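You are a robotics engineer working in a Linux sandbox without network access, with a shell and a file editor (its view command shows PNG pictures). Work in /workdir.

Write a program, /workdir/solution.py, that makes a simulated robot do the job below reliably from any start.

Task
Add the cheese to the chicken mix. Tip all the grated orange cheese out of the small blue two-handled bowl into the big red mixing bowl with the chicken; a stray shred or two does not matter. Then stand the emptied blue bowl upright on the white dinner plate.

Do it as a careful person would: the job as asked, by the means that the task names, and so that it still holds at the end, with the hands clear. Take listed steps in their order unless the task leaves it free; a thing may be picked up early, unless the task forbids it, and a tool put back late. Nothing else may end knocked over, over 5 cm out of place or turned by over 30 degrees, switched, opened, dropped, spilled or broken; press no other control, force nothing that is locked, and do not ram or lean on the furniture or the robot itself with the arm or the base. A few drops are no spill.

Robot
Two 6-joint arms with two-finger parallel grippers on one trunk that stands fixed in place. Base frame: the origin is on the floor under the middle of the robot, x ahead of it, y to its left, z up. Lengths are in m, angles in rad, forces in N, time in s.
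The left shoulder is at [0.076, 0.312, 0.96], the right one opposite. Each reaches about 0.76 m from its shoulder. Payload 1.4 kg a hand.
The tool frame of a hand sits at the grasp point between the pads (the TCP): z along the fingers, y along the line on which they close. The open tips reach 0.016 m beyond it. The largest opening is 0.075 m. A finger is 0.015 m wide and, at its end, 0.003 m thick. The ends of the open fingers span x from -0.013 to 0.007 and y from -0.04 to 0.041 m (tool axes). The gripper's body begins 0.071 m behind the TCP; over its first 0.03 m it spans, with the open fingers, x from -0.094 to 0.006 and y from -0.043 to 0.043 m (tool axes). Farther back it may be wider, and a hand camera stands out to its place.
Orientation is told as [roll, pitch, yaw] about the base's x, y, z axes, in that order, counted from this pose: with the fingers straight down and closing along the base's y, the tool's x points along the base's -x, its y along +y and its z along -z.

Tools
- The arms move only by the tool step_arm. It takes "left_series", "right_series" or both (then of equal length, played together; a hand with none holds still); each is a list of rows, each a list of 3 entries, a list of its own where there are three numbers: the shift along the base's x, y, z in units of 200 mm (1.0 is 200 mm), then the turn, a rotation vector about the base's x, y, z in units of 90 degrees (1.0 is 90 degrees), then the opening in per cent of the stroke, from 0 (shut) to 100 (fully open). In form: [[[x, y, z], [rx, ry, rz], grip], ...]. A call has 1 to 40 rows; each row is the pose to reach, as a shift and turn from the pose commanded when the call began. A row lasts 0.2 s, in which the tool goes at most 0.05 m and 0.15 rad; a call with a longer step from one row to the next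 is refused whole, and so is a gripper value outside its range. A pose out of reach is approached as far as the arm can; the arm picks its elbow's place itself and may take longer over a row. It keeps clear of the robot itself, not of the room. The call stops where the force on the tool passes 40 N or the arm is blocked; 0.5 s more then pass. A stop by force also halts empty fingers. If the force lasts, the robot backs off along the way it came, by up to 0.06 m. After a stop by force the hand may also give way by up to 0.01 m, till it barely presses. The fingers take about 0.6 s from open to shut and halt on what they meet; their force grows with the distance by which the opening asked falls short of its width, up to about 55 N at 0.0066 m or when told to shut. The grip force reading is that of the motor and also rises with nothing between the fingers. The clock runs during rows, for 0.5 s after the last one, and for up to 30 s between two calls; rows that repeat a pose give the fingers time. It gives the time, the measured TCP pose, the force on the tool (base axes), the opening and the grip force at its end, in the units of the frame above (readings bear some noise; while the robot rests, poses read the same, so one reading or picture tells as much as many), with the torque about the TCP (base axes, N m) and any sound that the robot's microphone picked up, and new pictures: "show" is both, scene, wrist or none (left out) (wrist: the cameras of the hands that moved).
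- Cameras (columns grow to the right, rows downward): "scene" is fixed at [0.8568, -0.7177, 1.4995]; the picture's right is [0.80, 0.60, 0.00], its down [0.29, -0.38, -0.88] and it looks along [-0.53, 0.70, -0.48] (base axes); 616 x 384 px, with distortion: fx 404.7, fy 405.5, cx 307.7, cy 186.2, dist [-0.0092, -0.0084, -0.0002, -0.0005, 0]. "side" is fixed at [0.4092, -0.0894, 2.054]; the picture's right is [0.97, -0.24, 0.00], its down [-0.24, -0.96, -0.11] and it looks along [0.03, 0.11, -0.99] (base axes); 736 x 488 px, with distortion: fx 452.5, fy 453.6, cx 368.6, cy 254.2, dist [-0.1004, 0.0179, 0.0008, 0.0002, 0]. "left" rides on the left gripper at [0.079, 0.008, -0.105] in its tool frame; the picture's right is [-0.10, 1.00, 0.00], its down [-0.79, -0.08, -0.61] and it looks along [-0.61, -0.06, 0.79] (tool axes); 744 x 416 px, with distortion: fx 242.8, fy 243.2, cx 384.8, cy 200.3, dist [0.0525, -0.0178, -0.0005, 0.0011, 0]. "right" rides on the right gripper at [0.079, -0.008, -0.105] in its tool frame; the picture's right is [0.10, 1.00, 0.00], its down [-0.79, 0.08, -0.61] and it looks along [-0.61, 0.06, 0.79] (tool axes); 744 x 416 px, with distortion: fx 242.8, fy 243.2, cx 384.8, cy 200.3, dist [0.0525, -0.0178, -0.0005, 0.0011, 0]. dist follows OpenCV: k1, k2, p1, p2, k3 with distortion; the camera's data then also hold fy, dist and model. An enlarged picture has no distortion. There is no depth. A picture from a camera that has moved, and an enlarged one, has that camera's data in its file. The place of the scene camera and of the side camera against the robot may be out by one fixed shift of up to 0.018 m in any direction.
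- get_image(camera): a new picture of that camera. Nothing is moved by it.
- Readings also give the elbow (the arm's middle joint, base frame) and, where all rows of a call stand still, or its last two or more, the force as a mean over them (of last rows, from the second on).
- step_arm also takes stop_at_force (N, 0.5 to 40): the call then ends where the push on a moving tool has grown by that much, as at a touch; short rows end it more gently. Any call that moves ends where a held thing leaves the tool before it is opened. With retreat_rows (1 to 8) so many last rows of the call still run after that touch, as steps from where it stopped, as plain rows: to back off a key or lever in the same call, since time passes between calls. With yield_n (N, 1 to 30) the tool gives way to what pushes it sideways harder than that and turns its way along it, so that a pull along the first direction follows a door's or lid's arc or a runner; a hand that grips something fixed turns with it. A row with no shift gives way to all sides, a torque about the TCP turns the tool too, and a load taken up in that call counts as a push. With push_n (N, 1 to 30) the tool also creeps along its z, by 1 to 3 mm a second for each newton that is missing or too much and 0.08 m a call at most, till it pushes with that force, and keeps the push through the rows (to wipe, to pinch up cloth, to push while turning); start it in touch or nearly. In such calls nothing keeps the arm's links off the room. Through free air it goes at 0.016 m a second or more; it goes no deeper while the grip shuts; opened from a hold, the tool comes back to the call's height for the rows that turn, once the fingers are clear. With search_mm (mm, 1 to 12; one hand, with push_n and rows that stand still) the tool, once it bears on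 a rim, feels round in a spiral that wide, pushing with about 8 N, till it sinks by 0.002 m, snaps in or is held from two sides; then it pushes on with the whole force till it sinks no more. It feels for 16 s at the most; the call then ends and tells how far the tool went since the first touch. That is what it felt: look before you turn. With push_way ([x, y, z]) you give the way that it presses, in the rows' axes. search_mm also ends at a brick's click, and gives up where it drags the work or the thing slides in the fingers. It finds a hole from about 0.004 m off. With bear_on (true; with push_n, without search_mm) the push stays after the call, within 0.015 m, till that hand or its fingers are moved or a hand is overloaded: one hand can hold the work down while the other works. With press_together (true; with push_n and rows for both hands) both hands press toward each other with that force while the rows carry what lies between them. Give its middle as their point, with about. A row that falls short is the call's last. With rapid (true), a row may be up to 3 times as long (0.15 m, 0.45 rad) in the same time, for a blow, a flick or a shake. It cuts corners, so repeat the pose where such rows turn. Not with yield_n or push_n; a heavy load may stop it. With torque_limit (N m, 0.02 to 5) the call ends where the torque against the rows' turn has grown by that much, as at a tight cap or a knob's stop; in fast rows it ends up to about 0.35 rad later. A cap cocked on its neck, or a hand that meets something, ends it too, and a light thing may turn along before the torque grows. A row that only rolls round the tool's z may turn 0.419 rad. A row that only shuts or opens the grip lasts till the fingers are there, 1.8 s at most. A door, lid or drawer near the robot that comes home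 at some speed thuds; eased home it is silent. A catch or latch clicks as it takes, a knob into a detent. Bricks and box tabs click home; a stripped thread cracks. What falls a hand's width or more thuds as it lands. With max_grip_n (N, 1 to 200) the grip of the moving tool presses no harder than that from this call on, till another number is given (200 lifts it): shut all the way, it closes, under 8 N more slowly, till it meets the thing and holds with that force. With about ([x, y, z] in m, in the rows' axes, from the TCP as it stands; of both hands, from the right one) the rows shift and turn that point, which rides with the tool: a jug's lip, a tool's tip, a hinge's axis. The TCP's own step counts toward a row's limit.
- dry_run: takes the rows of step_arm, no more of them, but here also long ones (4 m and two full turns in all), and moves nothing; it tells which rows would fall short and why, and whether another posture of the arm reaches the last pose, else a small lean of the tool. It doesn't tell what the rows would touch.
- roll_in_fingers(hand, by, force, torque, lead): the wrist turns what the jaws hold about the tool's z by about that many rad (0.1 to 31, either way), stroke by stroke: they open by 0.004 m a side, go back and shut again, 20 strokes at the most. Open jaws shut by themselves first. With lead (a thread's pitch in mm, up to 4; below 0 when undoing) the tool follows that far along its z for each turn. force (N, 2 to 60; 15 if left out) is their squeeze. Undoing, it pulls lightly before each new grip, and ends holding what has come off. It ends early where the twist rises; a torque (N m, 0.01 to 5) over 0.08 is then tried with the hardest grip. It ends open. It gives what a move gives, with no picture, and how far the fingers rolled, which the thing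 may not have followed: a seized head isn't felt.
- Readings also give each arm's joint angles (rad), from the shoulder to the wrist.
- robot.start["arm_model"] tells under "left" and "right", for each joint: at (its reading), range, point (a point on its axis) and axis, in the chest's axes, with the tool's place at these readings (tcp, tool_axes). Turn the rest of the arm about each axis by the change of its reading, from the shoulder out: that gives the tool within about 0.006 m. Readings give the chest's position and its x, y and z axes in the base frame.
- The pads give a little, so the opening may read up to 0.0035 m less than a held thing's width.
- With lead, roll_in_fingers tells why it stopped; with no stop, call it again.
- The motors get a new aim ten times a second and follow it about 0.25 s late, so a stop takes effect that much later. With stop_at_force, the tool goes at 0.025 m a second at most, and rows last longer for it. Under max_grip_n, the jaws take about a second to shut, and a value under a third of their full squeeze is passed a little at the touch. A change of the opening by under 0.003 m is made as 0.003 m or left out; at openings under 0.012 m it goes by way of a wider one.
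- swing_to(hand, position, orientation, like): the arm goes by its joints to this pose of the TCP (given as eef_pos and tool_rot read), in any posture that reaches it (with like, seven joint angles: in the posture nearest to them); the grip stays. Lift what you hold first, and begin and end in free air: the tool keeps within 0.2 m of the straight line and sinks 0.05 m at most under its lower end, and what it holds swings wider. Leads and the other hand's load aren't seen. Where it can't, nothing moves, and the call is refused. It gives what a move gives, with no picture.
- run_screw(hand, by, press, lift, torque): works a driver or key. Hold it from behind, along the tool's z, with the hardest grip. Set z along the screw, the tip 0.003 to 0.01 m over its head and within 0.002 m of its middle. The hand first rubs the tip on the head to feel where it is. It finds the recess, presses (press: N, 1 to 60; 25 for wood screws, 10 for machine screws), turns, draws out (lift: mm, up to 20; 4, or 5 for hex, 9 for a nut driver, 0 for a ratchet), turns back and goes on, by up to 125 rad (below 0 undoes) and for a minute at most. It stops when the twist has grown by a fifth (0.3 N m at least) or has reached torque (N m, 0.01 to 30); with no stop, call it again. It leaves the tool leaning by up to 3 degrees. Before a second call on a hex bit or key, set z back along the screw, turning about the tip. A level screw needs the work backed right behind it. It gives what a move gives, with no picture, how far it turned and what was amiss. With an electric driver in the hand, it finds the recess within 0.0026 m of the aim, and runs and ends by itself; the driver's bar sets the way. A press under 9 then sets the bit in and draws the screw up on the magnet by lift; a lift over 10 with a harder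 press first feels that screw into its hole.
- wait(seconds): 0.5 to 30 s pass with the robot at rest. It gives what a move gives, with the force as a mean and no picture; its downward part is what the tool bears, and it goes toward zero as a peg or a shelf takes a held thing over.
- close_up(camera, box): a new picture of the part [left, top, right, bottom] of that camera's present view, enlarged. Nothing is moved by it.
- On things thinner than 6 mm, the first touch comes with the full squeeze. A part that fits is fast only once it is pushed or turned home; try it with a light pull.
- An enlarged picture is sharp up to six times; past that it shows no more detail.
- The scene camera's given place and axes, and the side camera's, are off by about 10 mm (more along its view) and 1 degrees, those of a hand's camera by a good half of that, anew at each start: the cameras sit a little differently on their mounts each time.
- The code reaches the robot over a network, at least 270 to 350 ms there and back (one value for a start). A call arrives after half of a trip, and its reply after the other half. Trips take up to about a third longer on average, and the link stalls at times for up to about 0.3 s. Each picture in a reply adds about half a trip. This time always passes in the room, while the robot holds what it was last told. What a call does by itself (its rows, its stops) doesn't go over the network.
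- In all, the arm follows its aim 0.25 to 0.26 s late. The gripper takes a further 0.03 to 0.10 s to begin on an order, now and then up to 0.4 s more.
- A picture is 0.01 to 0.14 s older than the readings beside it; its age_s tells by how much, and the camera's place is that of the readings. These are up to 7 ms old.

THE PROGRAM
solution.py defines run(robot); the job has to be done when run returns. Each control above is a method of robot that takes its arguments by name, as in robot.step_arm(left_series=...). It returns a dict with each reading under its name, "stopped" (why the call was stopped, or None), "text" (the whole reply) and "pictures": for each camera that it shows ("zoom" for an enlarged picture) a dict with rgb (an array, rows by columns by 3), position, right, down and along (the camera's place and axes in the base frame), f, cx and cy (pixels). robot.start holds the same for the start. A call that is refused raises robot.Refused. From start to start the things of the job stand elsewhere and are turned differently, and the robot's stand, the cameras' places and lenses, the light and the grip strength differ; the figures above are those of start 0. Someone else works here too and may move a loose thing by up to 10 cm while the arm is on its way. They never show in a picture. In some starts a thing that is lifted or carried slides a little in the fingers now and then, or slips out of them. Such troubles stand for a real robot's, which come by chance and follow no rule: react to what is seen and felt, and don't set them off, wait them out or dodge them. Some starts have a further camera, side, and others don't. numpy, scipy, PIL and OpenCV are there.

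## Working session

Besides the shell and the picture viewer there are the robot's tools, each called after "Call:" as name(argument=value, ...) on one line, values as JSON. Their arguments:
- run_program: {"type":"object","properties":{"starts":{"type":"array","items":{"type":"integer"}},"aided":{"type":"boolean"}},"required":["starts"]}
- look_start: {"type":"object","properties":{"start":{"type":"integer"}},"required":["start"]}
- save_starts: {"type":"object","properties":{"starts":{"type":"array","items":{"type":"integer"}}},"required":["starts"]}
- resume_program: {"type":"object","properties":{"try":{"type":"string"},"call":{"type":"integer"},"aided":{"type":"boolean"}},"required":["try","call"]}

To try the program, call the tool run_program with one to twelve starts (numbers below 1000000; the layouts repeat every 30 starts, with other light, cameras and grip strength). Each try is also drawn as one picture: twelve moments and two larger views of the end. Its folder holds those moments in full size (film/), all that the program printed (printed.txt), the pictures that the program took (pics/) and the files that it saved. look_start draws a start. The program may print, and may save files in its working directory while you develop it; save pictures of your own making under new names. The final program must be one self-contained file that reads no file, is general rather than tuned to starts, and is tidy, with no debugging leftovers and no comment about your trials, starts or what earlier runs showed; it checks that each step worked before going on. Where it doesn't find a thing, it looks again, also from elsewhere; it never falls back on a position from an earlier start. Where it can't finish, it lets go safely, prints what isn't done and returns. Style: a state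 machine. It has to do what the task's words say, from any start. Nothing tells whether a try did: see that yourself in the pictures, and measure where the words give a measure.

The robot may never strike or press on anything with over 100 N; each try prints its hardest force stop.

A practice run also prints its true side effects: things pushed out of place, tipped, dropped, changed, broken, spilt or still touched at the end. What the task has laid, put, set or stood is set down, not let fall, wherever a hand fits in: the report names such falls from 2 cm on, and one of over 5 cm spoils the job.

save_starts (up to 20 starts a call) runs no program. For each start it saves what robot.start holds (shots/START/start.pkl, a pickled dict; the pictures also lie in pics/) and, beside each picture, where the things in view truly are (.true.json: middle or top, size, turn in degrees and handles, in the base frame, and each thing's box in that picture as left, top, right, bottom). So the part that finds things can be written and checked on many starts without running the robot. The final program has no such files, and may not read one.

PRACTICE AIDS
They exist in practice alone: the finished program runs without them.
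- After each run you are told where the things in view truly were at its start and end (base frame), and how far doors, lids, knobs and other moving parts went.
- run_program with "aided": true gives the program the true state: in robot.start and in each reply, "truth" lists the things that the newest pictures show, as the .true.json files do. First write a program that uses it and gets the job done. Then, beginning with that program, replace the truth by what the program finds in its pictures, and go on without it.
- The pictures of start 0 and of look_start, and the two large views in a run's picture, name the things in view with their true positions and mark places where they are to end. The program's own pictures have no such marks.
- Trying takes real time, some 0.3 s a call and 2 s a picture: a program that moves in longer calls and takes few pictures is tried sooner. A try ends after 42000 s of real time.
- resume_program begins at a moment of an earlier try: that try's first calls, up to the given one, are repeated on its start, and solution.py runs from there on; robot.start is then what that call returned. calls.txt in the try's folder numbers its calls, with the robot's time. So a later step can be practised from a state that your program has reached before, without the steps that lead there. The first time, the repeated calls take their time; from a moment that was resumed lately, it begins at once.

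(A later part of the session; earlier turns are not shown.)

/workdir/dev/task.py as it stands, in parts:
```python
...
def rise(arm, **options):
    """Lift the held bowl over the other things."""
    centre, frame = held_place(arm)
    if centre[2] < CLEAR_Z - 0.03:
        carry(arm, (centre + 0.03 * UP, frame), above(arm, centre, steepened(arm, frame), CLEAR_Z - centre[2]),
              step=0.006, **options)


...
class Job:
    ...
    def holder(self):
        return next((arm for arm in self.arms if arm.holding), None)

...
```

```bash
cd /workdir; cat dev/task.py | sed -n 1,420p
```

```text
# ---------------------------------------------------------------- the bowl in a hand

WALL_RADIUS = 0.0565
PINCH_DEPTH, LEAST_DEPTH = 0.03, 0.014
LEAN, RESTING_LEAN, TAKING_LEAN, LEAST_LEAN = rad([45, 38, 48, 22])
RIGHT_WALL, LEFT_WALL = 1, -1
FULL_WEIGHT, EMPTY_WEIGHT = 6.3, 4.2
RIM_OVER_PLATE = 0.056
CLEAR_Z, CARRY_Z = 1.115, 1.15
SLANT = 0.6
STRETCHED = 0.6  # the elbow's angle at the end of the arm's useful reach
HAND_CORNERS = np.array([[x, y, z] for x in (-0.094, 0.1) for y in (-0.05, 0.05) for z in (-0.071, -0.14)]
                        + [[-0.044, y, z] for y in (-0.05, 0.05) for z in (-0.18, -0.25)])


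@dataclass
class Hold:
    """The bowl against a hand that has its wall: the rim's middle and the bowl's
    frame (ahead, left, axis), both in tool axes."""
    centre: np.ndarray
    frame: np.ndarray

    @property
    def depth(self):
        return self.centre @ self.frame[:, 2]

    @property
    def lean(self):
        return np.arctan2(-self.frame[0, 2], -self.frame[2, 2])

    @property
    def fit(self):
        """Whether it will do for pouring and for handing over: deep, leant, and on the right wall."""
        return self.depth > LEAST_DEPTH and self.lean > LEAST_LEAN and self.centre[1] > 0

    def pose(self, centre, frame):
        """The tool pose that gives the bowl this place."""
        axes = frame @ self.frame.T
        return centre - axes @ self.centre, axes

    def bowl(self, position, axes):
        return Body(CHEESE_BOWL, position + axes @ self.centre, axes @ self.frame[:, 2])


def pinch(lean, depth, wall=RIGHT_WALL, back=0.0):
    """The hold with the TCP this far under the rim. Over the rim it lies on a slant
    behind its place on the wall, and by `back` farther."""
    frame = tool_axes(0, lean).T
    return Hold(frame @ [back + SLANT * max(-depth, 0) - 0.008, wall * WALL_RADIUS, depth], frame)


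def frame_of(axis, heading):
    return upright_on(axis) @ rot(UP * heading)


def apart(a, b):
    return np.linalg.norm((a.centre - b.centre)[:2])


def azimuth_of(arm, point):
    return bearing(point - arm.base)


def take_hold(arm, hold):
    arm.held, arm.load_at = hold, hold.centre - 0.04 * hold.frame[:, 2]


def carry(arm, *places, **options):
    """Move the held bowl through these places, each a rim's middle and a frame."""
    arm.move(*(arm.held.pose(*place) for place in places), **{"step": 0.02, "turn": 0.06, **options})


def inspect_hold(arm):
    """See that the bowl is still in the fingers, and where it sits now. Gives the view past it."""
    view = arm.look()
    if not arm.holding:
        raise Upset("the bowl is no longer in the fingers")
    (position, axes), hold = arm.pose, arm.held
    guess = Body(CHEESE_BOWL, hold.centre @ hold.frame, UP)
    seen = near(view.within(position, axes @ hold.frame), guess, np.array([0.01, 0.002, 0.01, 0.12, 0.025]))
    if seen is not None and seen.support > 0.4:
        take_hold(arm, Hold(hold.frame @ seen.centre, hold.frame @ upright_on(seen.axis)))
    view.hide(arm.held.bowl(position, axes).points())
    arm.hide_fingers(view)
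    return view


def ease(arm, poses, mixing):
    """How well these poses suit the joints and how clear of the mixing bowl the first one is; -inf if they won't do."""
    slack = min(arm.slack(arm.solve(*pose)) for pose in poses)
    corners = poses[0][0] + HAND_CORNERS @ poses[0][1].T - mixing.centre
    room = np.maximum(np.hypot(*corners[:, :2].T) - MIXING_BOWL.rings[1][0], corners[:, 2]).min()
    return 0.6 * np.log(min(slack, 0.3) + 0.01) + 15 * min(room, 0.06) if slack > 0 and room > 0.01 else -np.inf


def easiest_grip(arm, bowl, mixing, handles):
    """The heading, lean and wall for taking a bowl with its handles along this azimuth.
    The left wall serves only to turn a bowl that stands awkwardly."""
    choices = []
    walls = (RIGHT_WALL, LEFT_WALL) if arm.side == "right" else (RIGHT_WALL,)
    for turn, lean, wall in product(rad(np.arange(-60, 61, 5)), rad([38, 45, 52, 57]), walls):
        heading = azimuth_of(arm, bowl.centre) + turn
        gap = abs(wrap(heading - np.pi / 2 - handles, np.pi))
        if gap > rad(40):
            poses = [pinch(lean, depth, wall).pose(bowl.centre, frame_of(bowl.axis, heading)) for depth in (PINCH_DEPTH, -0.045)]
            costs = 0.3 * abs(turn) + 12 * (lean - LEAN) ** 2 + 0.7 * (wall == LEFT_WALL)
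            choices.append((ease(arm, poses, mixing) + 2 * min(gap, rad(60)) - costs, heading, lean, wall))
    merit, *grip = max(choices)
    if merit == -np.inf:
        raise Upset("the blue bowl is out of reach")
    return grip


def looking_pose(arm, bowl, heading, wall):
    """A pose from which the hand sees the bowl from nearby, as steep and as near this heading as suits the joints."""
    azimuth = azimuth_of(arm, bowl.centre)
    poses = [pinch(lean, -0.08, wall, 0.07).pose(bowl.centre, frame_of(UP, azimuth + share * (heading - azimuth)))
             for share, lean in product((1.0, 0.7), rad([35, 42, 50]))]
    return max(poses, key=lambda pose: min(arm.slack(arm.solve(*pose)), 0.15))


def stand_at(arm, centre, axis, mixing):
    """The held bowl's place for standing here or, where the arm does not reach that, a little short and leaning back."""
    azimuth, turns = azimuth_of(arm, centre), rad(np.arange(-40, 41, 5))
    for strain in np.linspace(0, 1, 6):
        short = centre - 0.035 * strain * level(azimuth)
        frames = [frame_of(axis, azimuth + turn) @ rot([0, -rad(10) * strain, 0]) for turn in turns]
        merits = np.array([ease(arm, [arm.held.pose(short + 0.015 * UP, frame)], mixing) for frame in frames])
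        if merits.max() > -np.inf:
            break
    return short, frames[np.argmax(np.maximum(merits, -9) - 0.7 * np.abs(turns))]


def above(arm, centre, frame, height):
    """The held bowl's place at this height over the given one. Where the arm does not reach that, it lies on a slant."""
    for back in np.linspace(0, SLANT * max(height - 0.015, 0), 10):
        place = centre + height * UP - back * level(azimuth_of(arm, centre)), frame
        if arm.solve(*arm.held.pose(*place))[2] > STRETCHED:
            break
    return place


def held_place(arm):
    position, axes = arm.place(arm.goal)
    return position + axes @ arm.held.centre, axes @ arm.held.frame


def steepened(arm, frame, share=1.0):
    """The bowl's frame, nodded forward so that the fingers are steep: the wrist gives less that way."""
    return frame @ rot([0, share * max(arm.held.lean - RESTING_LEAN, 0), 0])


def rise(arm, **options):
    """Lift the held bowl over the other things."""
    centre, frame = held_place(arm)
    if centre[2] < CLEAR_Z - 0.03:
        carry(arm, (centre + 0.03 * UP, frame), above(arm, centre, steepened(arm, frame), CLEAR_Z - centre[2]),
              step=0.006, **options)


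def sight_bowl(arm, guess, shift, tilt):
    """The bowl as this hand's camera sees it now, which must be about where it was."""
    seen = near(arm.look(), guess, doubts(shift, tilt))
    if seen is None or seen.support < 0.35 or np.linalg.norm(seen.centre - guess.centre) > 3 * shift:
        raise Upset("the bowl is not where it was")
    return seen


def grasp(arm, bowl, heading, lean, wall=RIGHT_WALL):
    """Close in on the bowl's wall from above, looking at each stage, and pinch it."""
    def go(depth, **options):
        pose = pinch(lean, depth, wall).pose(bowl.centre, frame)
        if np.linalg.norm(arm.place(arm.solve(*pose))[0] - pose[0]) > 0.01:
            raise Upset("the bowl's wall is out of reach")
        arm.move(pose, **options)

    frame = frame_of(bowl.axis, heading)
    arm.grip = 50
    go(-0.045, step=0.02)
    for stage in (-0.04, -0.003):
        for _ in range(3):
            go(stage, step=0.008, keep_trim=True)
            arm.settle()
            before, bowl = bowl, sight_bowl(arm, bowl, 0.012, 0.04)
            if abs((bowl.centre - before.centre) @ frame[:, 1]) < 0.005:
                break
            if stage > -0.02:
                go(-0.03, step=0.008, keep_trim=True)
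        else:
            raise Upset("the fingers do not come to lie about the wall")
    arm.set_grip(20)
    go(PINCH_DEPTH, step=0.005, keep_trim=True)
    arm.settle(0.005)
    with suppress(Upset):
        arm.set_grip(0)
    take_hold(arm, pinch(lean, PINCH_DEPTH, wall))
    inspect_hold(arm)
    if arm.opening > 0.016 or arm.held.depth < PINCH_DEPTH / 2:
        arm.held = None
        raise Upset("the fingers have not got the wall well")


def let_go(arm):
    """Open the fingers part way and draw them back along their length."""
    arm.held = None
    arm.set_grip(45)
    position, axes = arm.pose
    arm.move((position - 0.075 * axes[:, 2], axes), step=0.008, load=0.0)


def set_down(arm, centre, frame):
    """Lower the held bowl to this place till the support bears it, and let go."""
    carry(arm, above(arm, centre, frame, 0.025), step=0.012)
    arm.settle(0.003)
    for under in (0.004, 0.014, 0.024, 0.034):
        carry(arm, (centre - under * UP, frame), step=0.004, keep_trim=True)
        arm.stay(5, load=0.0)
        if arm.felt_load() < 1.5:
            return let_go(arm)
    raise Upset("nothing bears the bowl")


# ---------------------------------------------------------------- pouring

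# Tilt; how far the lip lies behind the bowl's left side; the hand's heading against
# the arm's azimuth (all in degrees); the lip's height over the mixing bowl's rim.
POUR = np.array([[0, 55, -25, 0.13], [35, 55, -20, 0.12], [50, 55, -12, 0.108], [65, 50, 0, 0.09],
                 [80, 35, 15, 0.075], [95, 15, 45, 0.068], [110, 0, 72, 0.066], [120, -5, 85, 0.067],
                 [130, -10, 92, 0.069], [140, -15, 100, 0.073]])
RIGHTING = (122, 108, 96, 84, 70, 53, 38, 23, 10)
THROW, SHAKE = 0.045, 0.035
MOST_SHORTFALL = 0.1


def tilted(heading, behind, tilt):
    """The frame of a bowl tilted toward its left side or so much behind it, and the way to its lip."""
    lip = level(rad(90 + behind))
    frame = rot(UP * heading) @ rot(np.cross(UP, lip) * rad(tilt))
    return frame, frame @ lip


def pour_posture(arm, mixing, tilt):
    """The posture that pours at this tilt as near the mixing bowl's middle as the arm
    reaches, and by how much it falls short."""
    behind, heading, height = (np.interp(tilt, POUR[:, 0], column) for column in POUR.T[1:])
    azimuth = azimuth_of(arm, mixing.centre)
    frame, lip = tilted(azimuth + rad(heading), behind, tilt)
    centre = mixing.centre - THROW * frame[:, 2] * [1, 1, 0] + height * UP - WALL_RADIUS * lip
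    frame = steepened(arm, frame, max(1 - tilt / 55, 0))
    for short in np.arange(0, 0.4, 0.005):
        posture = arm.solve(*arm.held.pose(centre - short * level(azimuth), frame))
        if posture[2] > STRETCHED:
            break
    return posture, short


def righting(arm, mixing, tilt):
    """Postures that turn the bowl back from this tilt."""
    return [pour_posture(arm, mixing, min(each, tilt))[0] for each in RIGHTING]


def shake_ends(arm, position, axes):
    """The two postures of a shake about this pose, drawn in till neither stretches the arm."""
    way = SHAKE * unit(axes @ arm.held.frame[:, 2] * [1, 1, 0])
    for back in np.linspace(0, SHAKE, 8):
        ends = [arm.solve(position + side * way - back * level(azimuth_of(arm, position)), axes) for side in (1, -1)]
        if min(end[2] for end in ends) > STRETCHED:
            break
    return ends


def bring_up(arm, mixing):
    """Carry the bowl up to the mixing bowl, and see how it sits in the fingers there."""
    centre, frame = held_place(arm)
    raised = arm.held.pose(*above(arm, centre, frame, max(CARRY_Z - centre[2], 0)))
    arm.move(raised, arm.place(pour_posture(arm, mixing, 0)[0]), step=0.02, turn=0.06)
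    inspect_hold(arm)


def tip_out(arm, mixing, pouring_rows):
    """Tilt the bowl about its lip as far as the wrist goes, shake it along its axis and right
    it again. It is one call, because the wrist gives too far to be let rest on the way."""
    steepest = max((tilt for tilt in range(110, 139, 2) if arm.slack(pour_posture(arm, mixing, tilt)[0]) > 0), default=110)
    tilts = np.interp(np.arange(1, 6 + pouring_rows), (0, 1, 5, 5 + pouring_rows), (0, 7, 55, steepest))
    path = [pour_posture(arm, mixing, tilt)[0] for tilt in tilts]
    ends = shake_ends(arm, *arm.place(path[-1]))
    path += [ends[row % 2] for row in range(MOST_ROWS - len(path) - len(RIGHTING))]
    path += righting(arm, mixing, steepest)
    loads = np.interp(tilts, (90, 120), (arm.load, EMPTY_WEIGHT))
    try:
        arm.follow(path, load=np.append(loads, [EMPTY_WEIGHT] * (len(path) - len(loads))), rapid=True)
    except Upset:
        if arm.holding:
            tilt = np.degrees(np.arccos(arm.held.bowl(*arm.pose).axis[2]))
            arm.follow(righting(arm, mixing, tilt), rapid=True)
        raise


def cheese_in(watcher, bowl):
    """How much cheese the watcher's camera sees in the bowl's mouth, in square metres; None if unclear."""
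    view = watcher.look()
    seen = near(view, bowl, doubts(0.025, 0.08))
    if seen is None:
        return None
    pixels = view.project(seen.points())
    box = np.clip(np.concatenate([pixels.min(axis=0) - 30, pixels.max(axis=0) + 30]), 0, view.valid.shape[::-1] * 2)
    view = View(watcher.robot.close_up(camera=watcher.side, box=[int(edge) for edge in box])["pictures"]["zoom"],
                watcher.pose[1] @ watcher.camera_shift)
    seen = near(view, seen, doubts(0.01, 0.08))
    if seen is None or seen.support < 0.3:
        return None
    pixel = np.linalg.norm(seen.centre - view.position) / view.lens[0, 0]
    return ((view.warmth > 0.3) & view.hull(seen.ring(0.053))).sum() * pixel**2


# ---------------------------------------------------------------- the job

LOOKOUTS = ((0.0, 0.035), (rad(-30), 0.07), (rad(25), 0.0))  # heading toward the robot's middle; how far raised
LOOKOUT_REACH = 0.23
PLATE_LOOKS = ((rad(15), 0.14), (rad(25), 0.2), (rad(40), 0.4), (rad(5), 0.4))  # how far aside and how far short
MOST_SKEW = rad(10)
SHOWING = np.array([0.47, -0.06, 1.15]), tilted(rad(30), 20, 76)[0]
WATCHING = [(np.array([0.29, y, 1.235]), tool_axes(rad(heading), rad(53))) for y, heading in ((0.086, -40), (0.14, -48))]
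MEETING = np.array([0.27, 0.0, 1.12])
MEETING_AXIS = rot([0, rad(-25), 0]) @ UP
SHRED = 1.2e-4  # how large one looks in the glossy bowl, in square metres
LET_STAY = (0, 0.25 * SHRED, 1.25 * SHRED, np.inf)  # after so many tips
OFF_PLATE, OFF_UPRIGHT = 0.045, rad(8)
MOST_VISITS, MOST_PLACINGS = 10, 3


def lookout(arm, heading=0.0, raised=LOOKOUTS[0][1], reach=LOOKOUT_REACH):
    """A pose that is clear of all things and from which the hand's camera overlooks the
    counter. The higher or the farther out it is, the more the wrist can lean."""
    lean = np.interp(reach, (0.3, 0.42), rad([29, 40])) + raised / 0.3
    return arm.base + reach * level(heading) + (0.16 + raised) * UP, tool_axes(heading, lean)


def short_of(arm, body, aside, short):
    """The lookout that lies so far aside and so far short of this thing."""
    reach = np.linalg.norm((body.centre - arm.base)[:2]) - short
    return azimuth_of(arm, body.centre) + aside, 0.0, np.clip(reach, LOOKOUT_REACH, 0.42)


def to_lookout(arm, *where, **options):
    pose = lookout(arm, *where)
    if np.linalg.norm(arm.place(arm.goal)[0] - pose[0]) > 0.001:
        arm.move(pose, **options)


def stands_on(bowl, plate, view):
    """Whether the bowl is upright and near the plate's middle."""
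    half = CHEESE_BOWL.height / 2
    ray = bowl.centre - half * bowl.axis - view.position
    target = plate.centre + (RIM_OVER_PLATE - half) * plate.axis - view.position
    offset = np.linalg.norm(ray * (target @ plate.axis) / (ray @ plate.axis) - target)
    return offset < OFF_PLATE and bowl.axis @ plate.axis > np.cos(OFF_UPRIGHT)


class Job:
    """The state machine. Each state is a method that returns the next state's name."""

    def __init__(self, robot):
        self.robot = robot
        self.right, self.left = self.arms = Arm(robot, "right"), Arm(robot, "left")
        self.bowl = self.mixing = self.plate = self.handles = None
        self.mark = None  # the mixing bowl as the left hand last saw it
        self.skew = 0.0  # by how much the left hand's view has to be turned to agree with the right one's
        self.stand = None  # where the bowl is to be put down
        self.finds = self.tips = self.inspected_tips = self.plate_looks = self.placings = 0
        self.left_over, self.shaken, self.placed = np.inf, False, False

    def run(self):
        state, visits = "prepare", Counter()
        while state != "end":
            visits[state] += 1
            if state != "carry_on" and visits[state] > MOST_VISITS:
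                state = "give_up"
            try:
                state = getattr(self, state)()
            except (Upset, self.robot.Refused, ValueError, cv2.error) as trouble:
                print(f"{state}: {trouble}")
                state = "end" if state == "give_up" else "recover"
        if self.left_over > 2 * SHRED:
            print("Not done: the blue bowl was not seen empty.")
        if not self.placed:
            print("Not done: the blue bowl was not seen standing on the plate.")

    # -- helpers

    @property
    def poured(self):
        return self.left_over <= LET_STAY[self.inspected_tips]

    def holder(self):
        return next((arm for arm in self.arms if arm.holding), None)

    def locate(self, shape, *arms, first=0):
        """Find a thing on the counter with these hands' cameras, from one lookout after
        another, and else with the fixed ones. Gives its place, the thing as seen, and the view."""
        for arm in arms:
            found = []
            for heading, raised in np.roll(LOOKOUTS, -first, axis=0):
                to_lookout(arm, heading * arm.sign, raised)
                view = arm.look()
                seen = sighting(view, shape, arm.pose[0])
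                if seen is not None:
                    found.append((seen.levelled(arm.pose[0]), seen, view))
                    if seen.support > 0.65:
                        break
            if found:
                return max(found, key=lambda each: each[1].support)
            to_lookout(arm)
        for camera in sorted({"scene", "side"} & set(self.robot.start["pictures"])):
            view = View(self.robot.get_image(camera=camera)["pictures"][camera])
            seen = sighting(view, shape, view.position, reach=np.inf)
            if seen is not None:
                return Body(shape, np.append(seen.centre[:2], COUNTER_Z + shape.height), UP), seen, view
```

```bash
cd /workdir; cat dev/task.py | sed -n 420,670p
```

```text
                return Body(shape, np.append(seen.centre[:2], COUNTER_Z + shape.height), UP), seen, view
        raise Upset(f"no {shape.colour} dish is to be seen")

    def sight_mixing_bowl(self, arm, *where):
        """The mixing bowl's place as this hand sees it from a lookout, or None."""
        to_lookout(arm, *where)
        seen = sighting(arm.look(), MIXING_BOWL, arm.pose[0])
        return seen and seen.levelled(arm.pose[0])

    def mixing_bowl_moved(self):
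        """Tell whether the mixing bowl has moved, and follow it. Only the change is taken
        from the left hand, since the two hands' errors differ."""
        seen = self.sight_mixing_bowl(self.left)
        if seen is None or apart(seen, self.mark) < 0.02:
            return False
        self.mixing = Body(MIXING_BOWL, self.mixing.centre + (seen.centre - self.mark.centre) * [1, 1, 0], UP)
        self.mark = seen
        return True

    def aim_at(self, plate):
        """Make this plate's middle the place for the bowl in the left hand."""
        self.plate = plate
        self.stand = stand_at(self.left, plate.centre + RIM_OVER_PLATE * plate.axis, plate.axis, self.mixing)

    def hover(self, arm):
        """Bring the bowl over its stand from above, and give the view from there."""
        carry(arm, above(arm, *self.stand, 0.15), above(arm, *self.stand, 0.06))
        return inspect_hold(arm)

    # -- states

    def prepare(self):
        """Raise both hands over the counter's edge and find how their cameras sit."""
        for arm in self.arms:
            _, y, z = arm.pose[0]
            arm.move(([0.24, y, max(z, 1.0) - 0.01], tool_axes(0, rad(10))),
                     ([0.26, arm.base[1], 1.06], tool_axes(0, rad(30))), lookout(arm))
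            arm.look()
            shift = camera_shift(arm, [self.robot.start, arm.reply])
            arm.camera_shift = np.zeros(3) if shift is None else shift
        return "survey"

    def survey(self):
        """Find the plate and the mixing bowl, and look at that from nearby with the hand that is to pour."""
        self.plate = self.locate(PLATE, self.left)[0]
        far = self.locate(MIXING_BOWL, *self.arms)[0]
        to_lookout(self.left)
        self.mixing = self.sight_mixing_bowl(self.right, *short_of(self.right, far, 0.0, 0.22)) or far
        self.mark = self.sight_mixing_bowl(self.left) or self.mixing
        right, left = (bearing(body.centre - self.left.pose[0]) for body in (self.mixing, self.mark))
        self.skew = np.clip(right - left, -MOST_SKEW, MOST_SKEW)
        return "find"

    def find(self):
        """Find the blue bowl, and how its handles lie."""
        if self.mark is None:
            return "survey"
        arms = self.arms[::-1] if self.placings else self.arms
        self.bowl, seen, view = self.locate(CHEESE_BOWL, *arms, first=self.finds)
        self.finds += 1
        self.handles = handle_votes(view, seen)
        return "pick"

    def pick(self):
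        """Look at the blue bowl from nearby, take it by its wall and lift it."""
        arm = self.left if self.poured and self.bowl.centre[1] > 0 else self.right
        looked_along = None
        for _ in range(4):
            heading, lean, wall = easiest_grip(arm, self.bowl, self.mixing, HANDLE_AZIMUTHS[self.handles.argmax()])
            if looked_along is not None and abs(heading - looked_along) < rad(20):
                break
            arm.move(looking_pose(arm, self.bowl, heading, wall))
            view = arm.look()
            seen = sighting(view, CHEESE_BOWL, arm.pose[0])
            if seen is None:
                return "find"
            before, self.bowl = self.bowl, seen.levelled(arm.pose[0])
            moved = apart(before, self.bowl) > 0.04
            self.handles = handle_votes(view, seen) + (0 if moved else self.handles)
            looked_along = None if moved else heading
        grasp(arm, self.bowl, heading, lean, wall)
        self.bowl = arm.held.bowl(*arm.pose)
        rise(arm, load=EMPTY_WEIGHT if self.tips else FULL_WEIGHT)
        arm.load = (arm.load + arm.felt_load()) / 2
        return "carry_on"

    def carry_on(self):
        """Check the hold and choose what is next for the bowl."""
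        if self.right.holding and self.left.holding:
            return "withdraw"
        arm = self.holder()
        if arm is None:
            raise Upset("no hand has the bowl")
        inspect_hold(arm)
        if arm is self.left:
            return "seek_plate" if self.shaken else "shake_out"
        if not arm.held.fit:
            return "set_back"
        if self.inspected_tips < self.tips:
            return "inspect"
        return "hand_over" if self.poured else "pour"

    def set_back(self):
        """Stand the bowl down, turned so that it is easy to grip anew."""
        arm = self.holder()
        if arm is self.right:
            self.stand = stand_at(arm, self.bowl.centre, self.bowl.axis, self.mixing)
        else:
            self.aim_at(self.plate)
        self.hover(arm)
        set_down(arm, *self.stand)
        to_lookout(arm)
        return "find"

    def pour(self):
        """Bring the bowl up to the mixing bowl, tip it out there and shake it."""
        arm = self.right
        self.mixing_bowl_moved()
        bring_up(arm, self.mixing)
        if not arm.held.fit or self.mixing_bowl_moved():
            return "carry_on"
        if pour_posture(arm, self.mixing, 70)[1] > MOST_SHORTFALL:
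            raise Upset("the mixing bowl is out of reach")
        tip_out(arm, self.mixing, 8 if self.tips else 12)
        self.tips += 1
        return "carry_on"

    def inspect(self):
        """Show the bowl's inside to the left hand's camera."""
        carry(self.right, SHOWING, turn=0.08)
        for pose in WATCHING:
            self.left.move(pose)
            seen = cheese_in(self.left, self.right.held.bowl(*self.right.pose))
            if seen is not None:
                self.left_over = seen
                break
        self.inspected_tips = self.tips
        to_lookout(self.left)
        return "carry_on"

    def hand_over(self):
        """Hold the emptied bowl out, and take its opposite wall with the left hand."""
        giver, taker, heading = self.right, self.left, np.pi / 2
        to_lookout(taker)
        frame = frame_of(MEETING_AXIS, heading)
        carry(giver, (np.append(MEETING[:2] + [0.06, 0], CARRY_Z), frame_of(MEETING_AXIS, rad(60))), (MEETING, frame))
        self.mixing_bowl_moved()
        inspect_hold(giver)
        carry(giver, (MEETING, frame))
        giver.settle(0.004)
        bowl = giver.held.bowl(*giver.pose)
        taker.grip = 50
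        taker.move(pinch(TAKING_LEAN, -0.08, back=0.025).pose(bowl.centre, frame_of(bowl.axis, -heading)))
        grasp(taker, sight_bowl(taker, bowl, 0.02, 0.06), -heading, TAKING_LEAN)
        return "withdraw"

    def withdraw(self):
        """Pass the weight to the left hand and draw the right one away."""
        for share in (0.5, 1.0):
            self.left.stay(3, load=share * EMPTY_WEIGHT)
            self.right.stay(3, load=(1 - share) * EMPTY_WEIGHT)
        let_go(self.right)
        to_lookout(self.right)
        return "carry_on"

    def shake_out(self):
        """Tip the bowl once more, for the shreds that the right hand's finger kept against its wall."""
        arm, self.shaken = self.left, True
        to_lookout(self.right, *LOOKOUTS[1])
        bring_up(arm, self.mark)
        if arm.held.fit and pour_posture(arm, self.mark, 90)[1] < MOST_SHORTFALL:
            tip_out(arm, self.mark, 8)
        return "carry_on"

    def seek_plate(self):
        """Carry the bowl to where the left hand sees the plate past it."""
        arm = self.left
        for where in PLATE_LOOKS:
            to_lookout(arm, *short_of(arm, self.plate, *where), step=0.02, turn=0.06)
            seen = sighting(inspect_hold(arm), PLATE, arm.pose[0])
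            if seen is not None:
                plate = seen.levelled(arm.pose[0], self.skew)
                break
        else:
            plate = self.locate(PLATE)[0]
        self.plate_looks = self.plate_looks + 1 if apart(plate, self.plate) < 0.02 else 1
        self.aim_at(plate)
        return "place"

    def place(self):
        """See that the plate is under the bowl, or that two looks have found it at the
        same place, and stand the bowl in its middle."""
        arm = self.left
        view = self.hover(arm)
        guesses = [self.plate.moved(np.array([0, 0, z, 0, 0])) for z in (0, -0.015, 0.015)]
        seen = max((guess.snapped(view, doubts(0.012, 0.03), (24, 10, 4, 3)) for guess in guesses),
                   key=lambda plate: plate.support)
        if seen.support > 0.75 and apart(seen, self.plate) < 0.03:
            self.aim_at(seen)
        elif self.plate_looks < 2:
            return "seek_plate"
        set_down(arm, *self.stand)
        self.plate_looks, self.placings = 0, self.placings + 1
        return "check"

    def check(self):
        """See that the bowl stands upright in the plate's middle."""
        arm = self.left
        for heading, raised in LOOKOUTS:
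            to_lookout(arm, heading * arm.sign, raised)
            view = arm.look()
            bowl = sighting(view, CHEESE_BOWL, arm.pose[0])
            if bowl is None:
                continue
            view.hide(bowl.points())
            under = Body(PLATE, bowl.centre - RIM_OVER_PLATE * bowl.axis, bowl.axis)
            plate = sighting(view, PLATE, arm.pose[0]) or under.snapped(view, doubts(0.02, 0.04))
            if plate.support > 0.75:
                self.placed = stands_on(bowl, plate, view)
                break
        return "end" if self.placed or self.placings >= MOST_PLACINGS else "find"

    def recover(self):
        """After an upset: draw empty hands back to their lookouts, lift a held bowl clear, and go on."""
        for arm in reversed(self.arms):
            if arm.holding:
                continue
            arm.held, arm.load = None, 0.0
            if np.linalg.norm(arm.pose[0] - lookout(arm)[0]) > 0.1:
                with suppress(Upset):
                    let_go(arm)
            to_lookout(arm)
        if self.holder() is None:
            return "find"
        rise(self.holder())
        return "carry_on"

    def give_up(self):
        """Stand the bowl down if a hand has it, and draw back."""
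        if self.right.holding and self.left.holding:
            self.withdraw()
        if self.holder() is not None:
            self.set_back()
        return "end"


def run(robot):
    Job(robot).run()
```

```bash
cd /workdir; cat dev/core.py
```

```text
"""Tip the cheese from the blue bowl into the red one, then stand the blue bowl on the plate.

The right hand pinches the blue bowl's wall and pours. The left hand looks into the bowl, takes
it over once it is empty, shakes out the last shreds and stands it on the plate. The dishes are
found by fitting their round outlines to the pictures. `Job`, at the end, is the state machine.
"""
import copy
from collections import Counter
from contextlib import suppress
from dataclasses import dataclass
from itertools import product

import cv2
import numpy as np
from scipy.optimize import least_squares
from scipy.spatial.transform import Rotation

rad = np.radians
UP = np.array([0.0, 0.0, 1.0])

# ---------------------------------------------------------------- geometry

FINGERS_DOWN = np.diag([-1.0, 1.0, -1.0])


def rot(vector):
    return cv2.Rodrigues(np.asarray(vector, float))[0]


def rotvec(matrix):
    return Rotation.from_matrix(matrix).as_rotvec()


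def level(azimuth):
    return np.array([np.cos(azimuth), np.sin(azimuth), 0.0])


def bearing(vector):
    return np.arctan2(vector[1], vector[0])


def unit(vector):
    return vector / np.linalg.norm(vector)


def wrap(angle, period=2 * np.pi):
    return (angle + period / 2) % period - period / 2


def tool_axes(heading, lean):
    """Fingers pointing down, then leant forward toward the heading."""
    return rot(UP * heading) @ rot([0, -lean, 0]) @ FINGERS_DOWN


# ---------------------------------------------------------------- arms

UPPER_ARM, FOREARM, WRIST_LINK, ELBOW_BEND = 0.264, 0.2523, 0.074, 0.24
SHOULDER_OFFSET, FULL_REACH = 0.02, 0.5157
TCP_FROM_WRIST = np.array([0.0441, 0.0, 0.1662])
FINGER = np.array([[0.006, 0, 0.016], [0.006, 0.003, 0.016], [0.006, 0, -0.071], [-0.01, 0.032, -0.04], [-0.02, 0.04, -0.071]])
JOINT_LOW = np.array([-2.55, -1.51, 0.36, -1.51, 0.06, -2.03])
JOINT_HIGH = np.array([2.99, 2.03, 3.02, 1.52, 3.08, 2.03])
STIFFNESS = np.array([80.0, 80.0, 80.0, 10.0, 10.0, 10.0])
MOST_ROWS = 40


class Upset(Exception):
    """A step did not go as it should."""


class Arm:
    """One arm. `goal` is the posture it should have; `aim` is the pose last
    commanded, which leads the goal by as much as the soft joints sag."""

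    def __init__(self, robot, side):
        self.robot, self.side = robot, side
        self.sign = 1 if side == "right" else -1
        self.base = np.array([0.06, -0.3 * self.sign, 0.96])
        self.reply = robot.start
        self.aim = self.pose
        self.goal = self.joints
        self.trim = np.zeros(6)
        self.grip = 100
        self.load, self.load_at = 0.0, np.zeros(3)
        self.camera_shift = np.zeros(3)
        self.held = None

    @property
    def pose(self):
        turn = Rotation.from_euler("xyz", self.reply[self.side + "_tool_rot"])
        return np.array(self.reply[self.side + "_eef_pos"]), turn.as_matrix() @ FINGERS_DOWN

    @property
    def joints(self):
        return self.solve(*self.pose)

    @property
    def opening(self):
        return self.reply[self.side + "_opening"]

    @property
    def holding(self):
        return self.held is not None and self.opening > 0.0012

    def chain(self, q):
        """TCP, tool axes, and a point on and the direction of each joint's axis."""
        s = self.sign
        plane = rot(UP * s * q[0])
        pitches = q[1], q[1] + q[2] - ELBOW_BEND, q[1] + q[2] + q[3]
        points = [self.base, self.base + plane[:, 0] * SHOULDER_OFFSET]
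        for length, pitch in zip((UPPER_ARM, FOREARM, WRIST_LINK), pitches):
            points.append(points[-1] + length * (plane[:, 0] * np.sin(pitch) + UP * np.cos(pitch)))
        wrist = plane @ rot([0, pitches[2], 0])
        axes = wrist @ rot([s * (q[4] - np.pi / 2), 0, 0]) @ rot(UP * s * q[5])
        turns = [s * UP, plane[:, 1], plane[:, 1], plane[:, 1], s * wrist[:, 0], s * axes[:, 2]]
        return points[-1] + axes @ TCP_FROM_WRIST, axes, np.array(points + points[-1:]), np.array(turns)

    def place(self, q):
        return self.chain(q)[:2]

    def solve(self, position, axes):
        """Joint angles for a pose; for one too far away, those of the arm stretched toward it at its height."""
        s = self.sign
        wrist = position - axes @ TCP_FROM_WRIST - self.base
        azimuth = bearing(wrist)
        local = rot(-UP * azimuth) @ axes
        z = local[:, 2]
        pitch = (np.arctan2(z[0], z[2]) + 1.5) % (2 * np.pi) - 1.5
        out = np.hypot(wrist[0], wrist[1]) - SHOULDER_OFFSET - WRIST_LINK * np.sin(pitch)
        up = wrist[2] - WRIST_LINK * np.cos(pitch)
        out = min(out, np.sqrt(max(FULL_REACH**2 - up**2, 0)))
        bend = np.arccos(np.clip((out**2 + up**2 - UPPER_ARM**2 - FOREARM**2) / (2 * UPPER_ARM * FOREARM), -1, 0.995))
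        shoulder = np.arctan2(out, up) - np.arctan2(FOREARM * np.sin(bend), UPPER_ARM + FOREARM * np.cos(bend))
        elbow = bend + ELBOW_BEND
        x = np.array([np.cos(pitch), 0, -np.sin(pitch)])
        roll = np.arctan2(local[:, 0] @ np.cross(z, x), local[:, 0] @ x)
        return np.array([s * azimuth, shoulder, elbow, pitch - shoulder - elbow,
                         np.pi / 2 - s * np.arcsin(z[1]), s * roll])

    def sag(self, q):
        """How far each joint gives per newton of load."""
        position, axes, points, turns = self.chain(q)
        levers = np.cross(position + axes @ self.load_at - points, -UP)
        return np.sum(levers * turns, axis=1) / STIFFNESS

    def slack(self, q):
        """Room to the nearest joint limit, for the posture and for its command."""
        both = np.array([q, q - self.load * self.sag(q)])
        return min((both - JOINT_LOW).min(), (JOINT_HIGH - both).min())

    def felt_load(self):
        q = self.joints
        sag, weight = self.sag(q), np.array([0, 1, 1, 0.5, 0.5, 0.5])
        return float((weight * sag) @ (q - self.solve(*self.aim)) / ((weight * sag) @ sag))

    def follow(self, path, load=None, keep_trim=False, **options):
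        """Pass through the postures, one a row, allowing for `load`: a new value or one for each posture."""
        shares = np.minimum(np.arange(1, len(path) + 1) / min(len(path), 8), 1)
        loads = self.load if load is None else load
        loads = loads if np.ndim(loads) else self.load + shares * (loads - self.load)
        aims, last, pace = [], self.solve(*self.aim), 3 if options.get("rapid") else 1
        for q, share, load in zip(path, shares, loads):
            lead = self.trim * (1 if keep_trim else 1 - share) - load * self.sag(q)
            command = np.clip(q + lead, JOINT_LOW, JOINT_HIGH)
            (a, a_axes), (b, b_axes) = self.place(last), self.place(command)
            rows = 1 + int(max(np.linalg.norm(b - a) / 0.047, np.linalg.norm(rotvec(b_axes @ a_axes.T)) / 0.14) / pace)
            aims += [self.place(last + (command - last) * (k + 1) / rows) for k in range(rows)]
            last = command
        self.load = loads[-1]
        while aims:
            batch, aims = aims[:MOST_ROWS], aims[MOST_ROWS:]
            rows = [[list((p - self.aim[0]) / 0.2), list(rotvec(axes @ self.aim[1].T) / (np.pi / 2)), self.grip]
                    for p, axes in batch]
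            self.reply = self.robot.step_arm(**{self.side + "_series": rows}, **options)
            trouble = self.reply["stopped"] or next((key for key in self.reply if "out of reach" in key), None)
            if trouble:
                self.regain()
                raise Upset(trouble)
            self.aim = batch[-1]
        self.goal = path[-1]
        self.trim = self.trim * keep_trim

    def regain(self):
        """A stop leaves the command unknown: give a new one that keeps the arm where it is."""
        self.load *= self.holding
        self.goal, self.trim = self.joints, np.zeros(6)
        command = np.clip(self.goal - self.load * self.sag(self.goal), JOINT_LOW, JOINT_HIGH)
        self.aim = position, axes = self.place(command)
        self.reply = self.robot.swing_to(hand=self.side, position=list(position), like=list(np.insert(command, 2, 0)),
                                         orientation=list(Rotation.from_matrix(axes @ FINGERS_DOWN).as_euler("xyz")))

    def line(self, *poses, step=0.03, turn=0.08):
        """Postures along straight lines from the goal through the poses."""
        path, (a, a_axes) = [], self.place(self.goal)
        for b, b_axes in poses:
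            b, swing = np.asarray(b, float), rotvec(b_axes @ a_axes.T)
            rows = 1 + int(max(np.linalg.norm(b - a) / step, np.linalg.norm(swing) / turn))
            path += [self.solve(a + (b - a) * k / rows, rot(swing * k / rows) @ a_axes) for k in range(1, rows + 1)]
            a, a_axes = b, b_axes
        return path

    def move(self, *poses, step=0.03, turn=0.08, **options):
        path = self.line(*poses, step=step, turn=turn)
        self.follow(path + path[-1:], **options)

    def stay(self, rows=1, **options):
        self.follow([self.goal] * rows, keep_trim=True, **options)

    def set_grip(self, grip):
        self.grip = grip
        self.stay(4)

    def look(self):
        self.stay(show="wrist")
        view = View(self.reply["pictures"][self.side], self.pose[1] @ self.camera_shift)
        if self.held is None:
            self.hide_fingers(view)
        return view

    def hide_fingers(self, view):
        position, axes = self.pose
        for side in (-1, 1):
            view.hide(position + (FINGER + [0, self.opening / 2, 0]) * [1, side, 1] @ axes.T)

    def settle(self, within=0.002):
        """Take up what friction leaves between the arm and its goal."""
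        for _ in range(3):
            if np.linalg.norm(self.pose[0] - self.place(self.goal)[0]) < within:
                return
            self.trim = self.trim + np.clip(0.8 * (self.goal - self.joints), -0.04, 0.04)
            self.stay(2)
```

```bash
cd /workdir; cp -r dev dev_030; python - <<'E'
p='dev/task.py'
s=open(p).read()
a='''        if self.holder() is None:
            return "find"
        rise(self.holder())'''
b='''        if self.holder() is None:
            return "check" if self.shaken else "find"
        rise(self.holder())'''
assert s.count(a)==1
s=s.replace(a,b)
a='arms = self.arms[::-1] if self.placings else self.arms'
b='arms = self.arms[::-1] if self.shaken else self.arms'
assert s.count(a)==1
s=s.replace(a,b)
open(p,'w').write(s)
E
./mk.sh final; diff solution.py sol_030.py; ls runs | tail -20
```

```text
1244 solution.py
1054c1054
<         arms = self.arms[::-1] if self.shaken else self.arms
---
>         arms = self.arms[::-1] if self.placings else self.arms
1230c1230
<             return "check" if self.shaken else "find"
---
>             return "find"
029_start116
029_start118
029_start119
029_start38
029_start48
029_start50
029_start52
030_start120
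030_start121
030_start122
030_start123
030_start124
030_start125
030_start126
030_start127
030_start128
030_start129
030_start142
030_start149
031_start123
```

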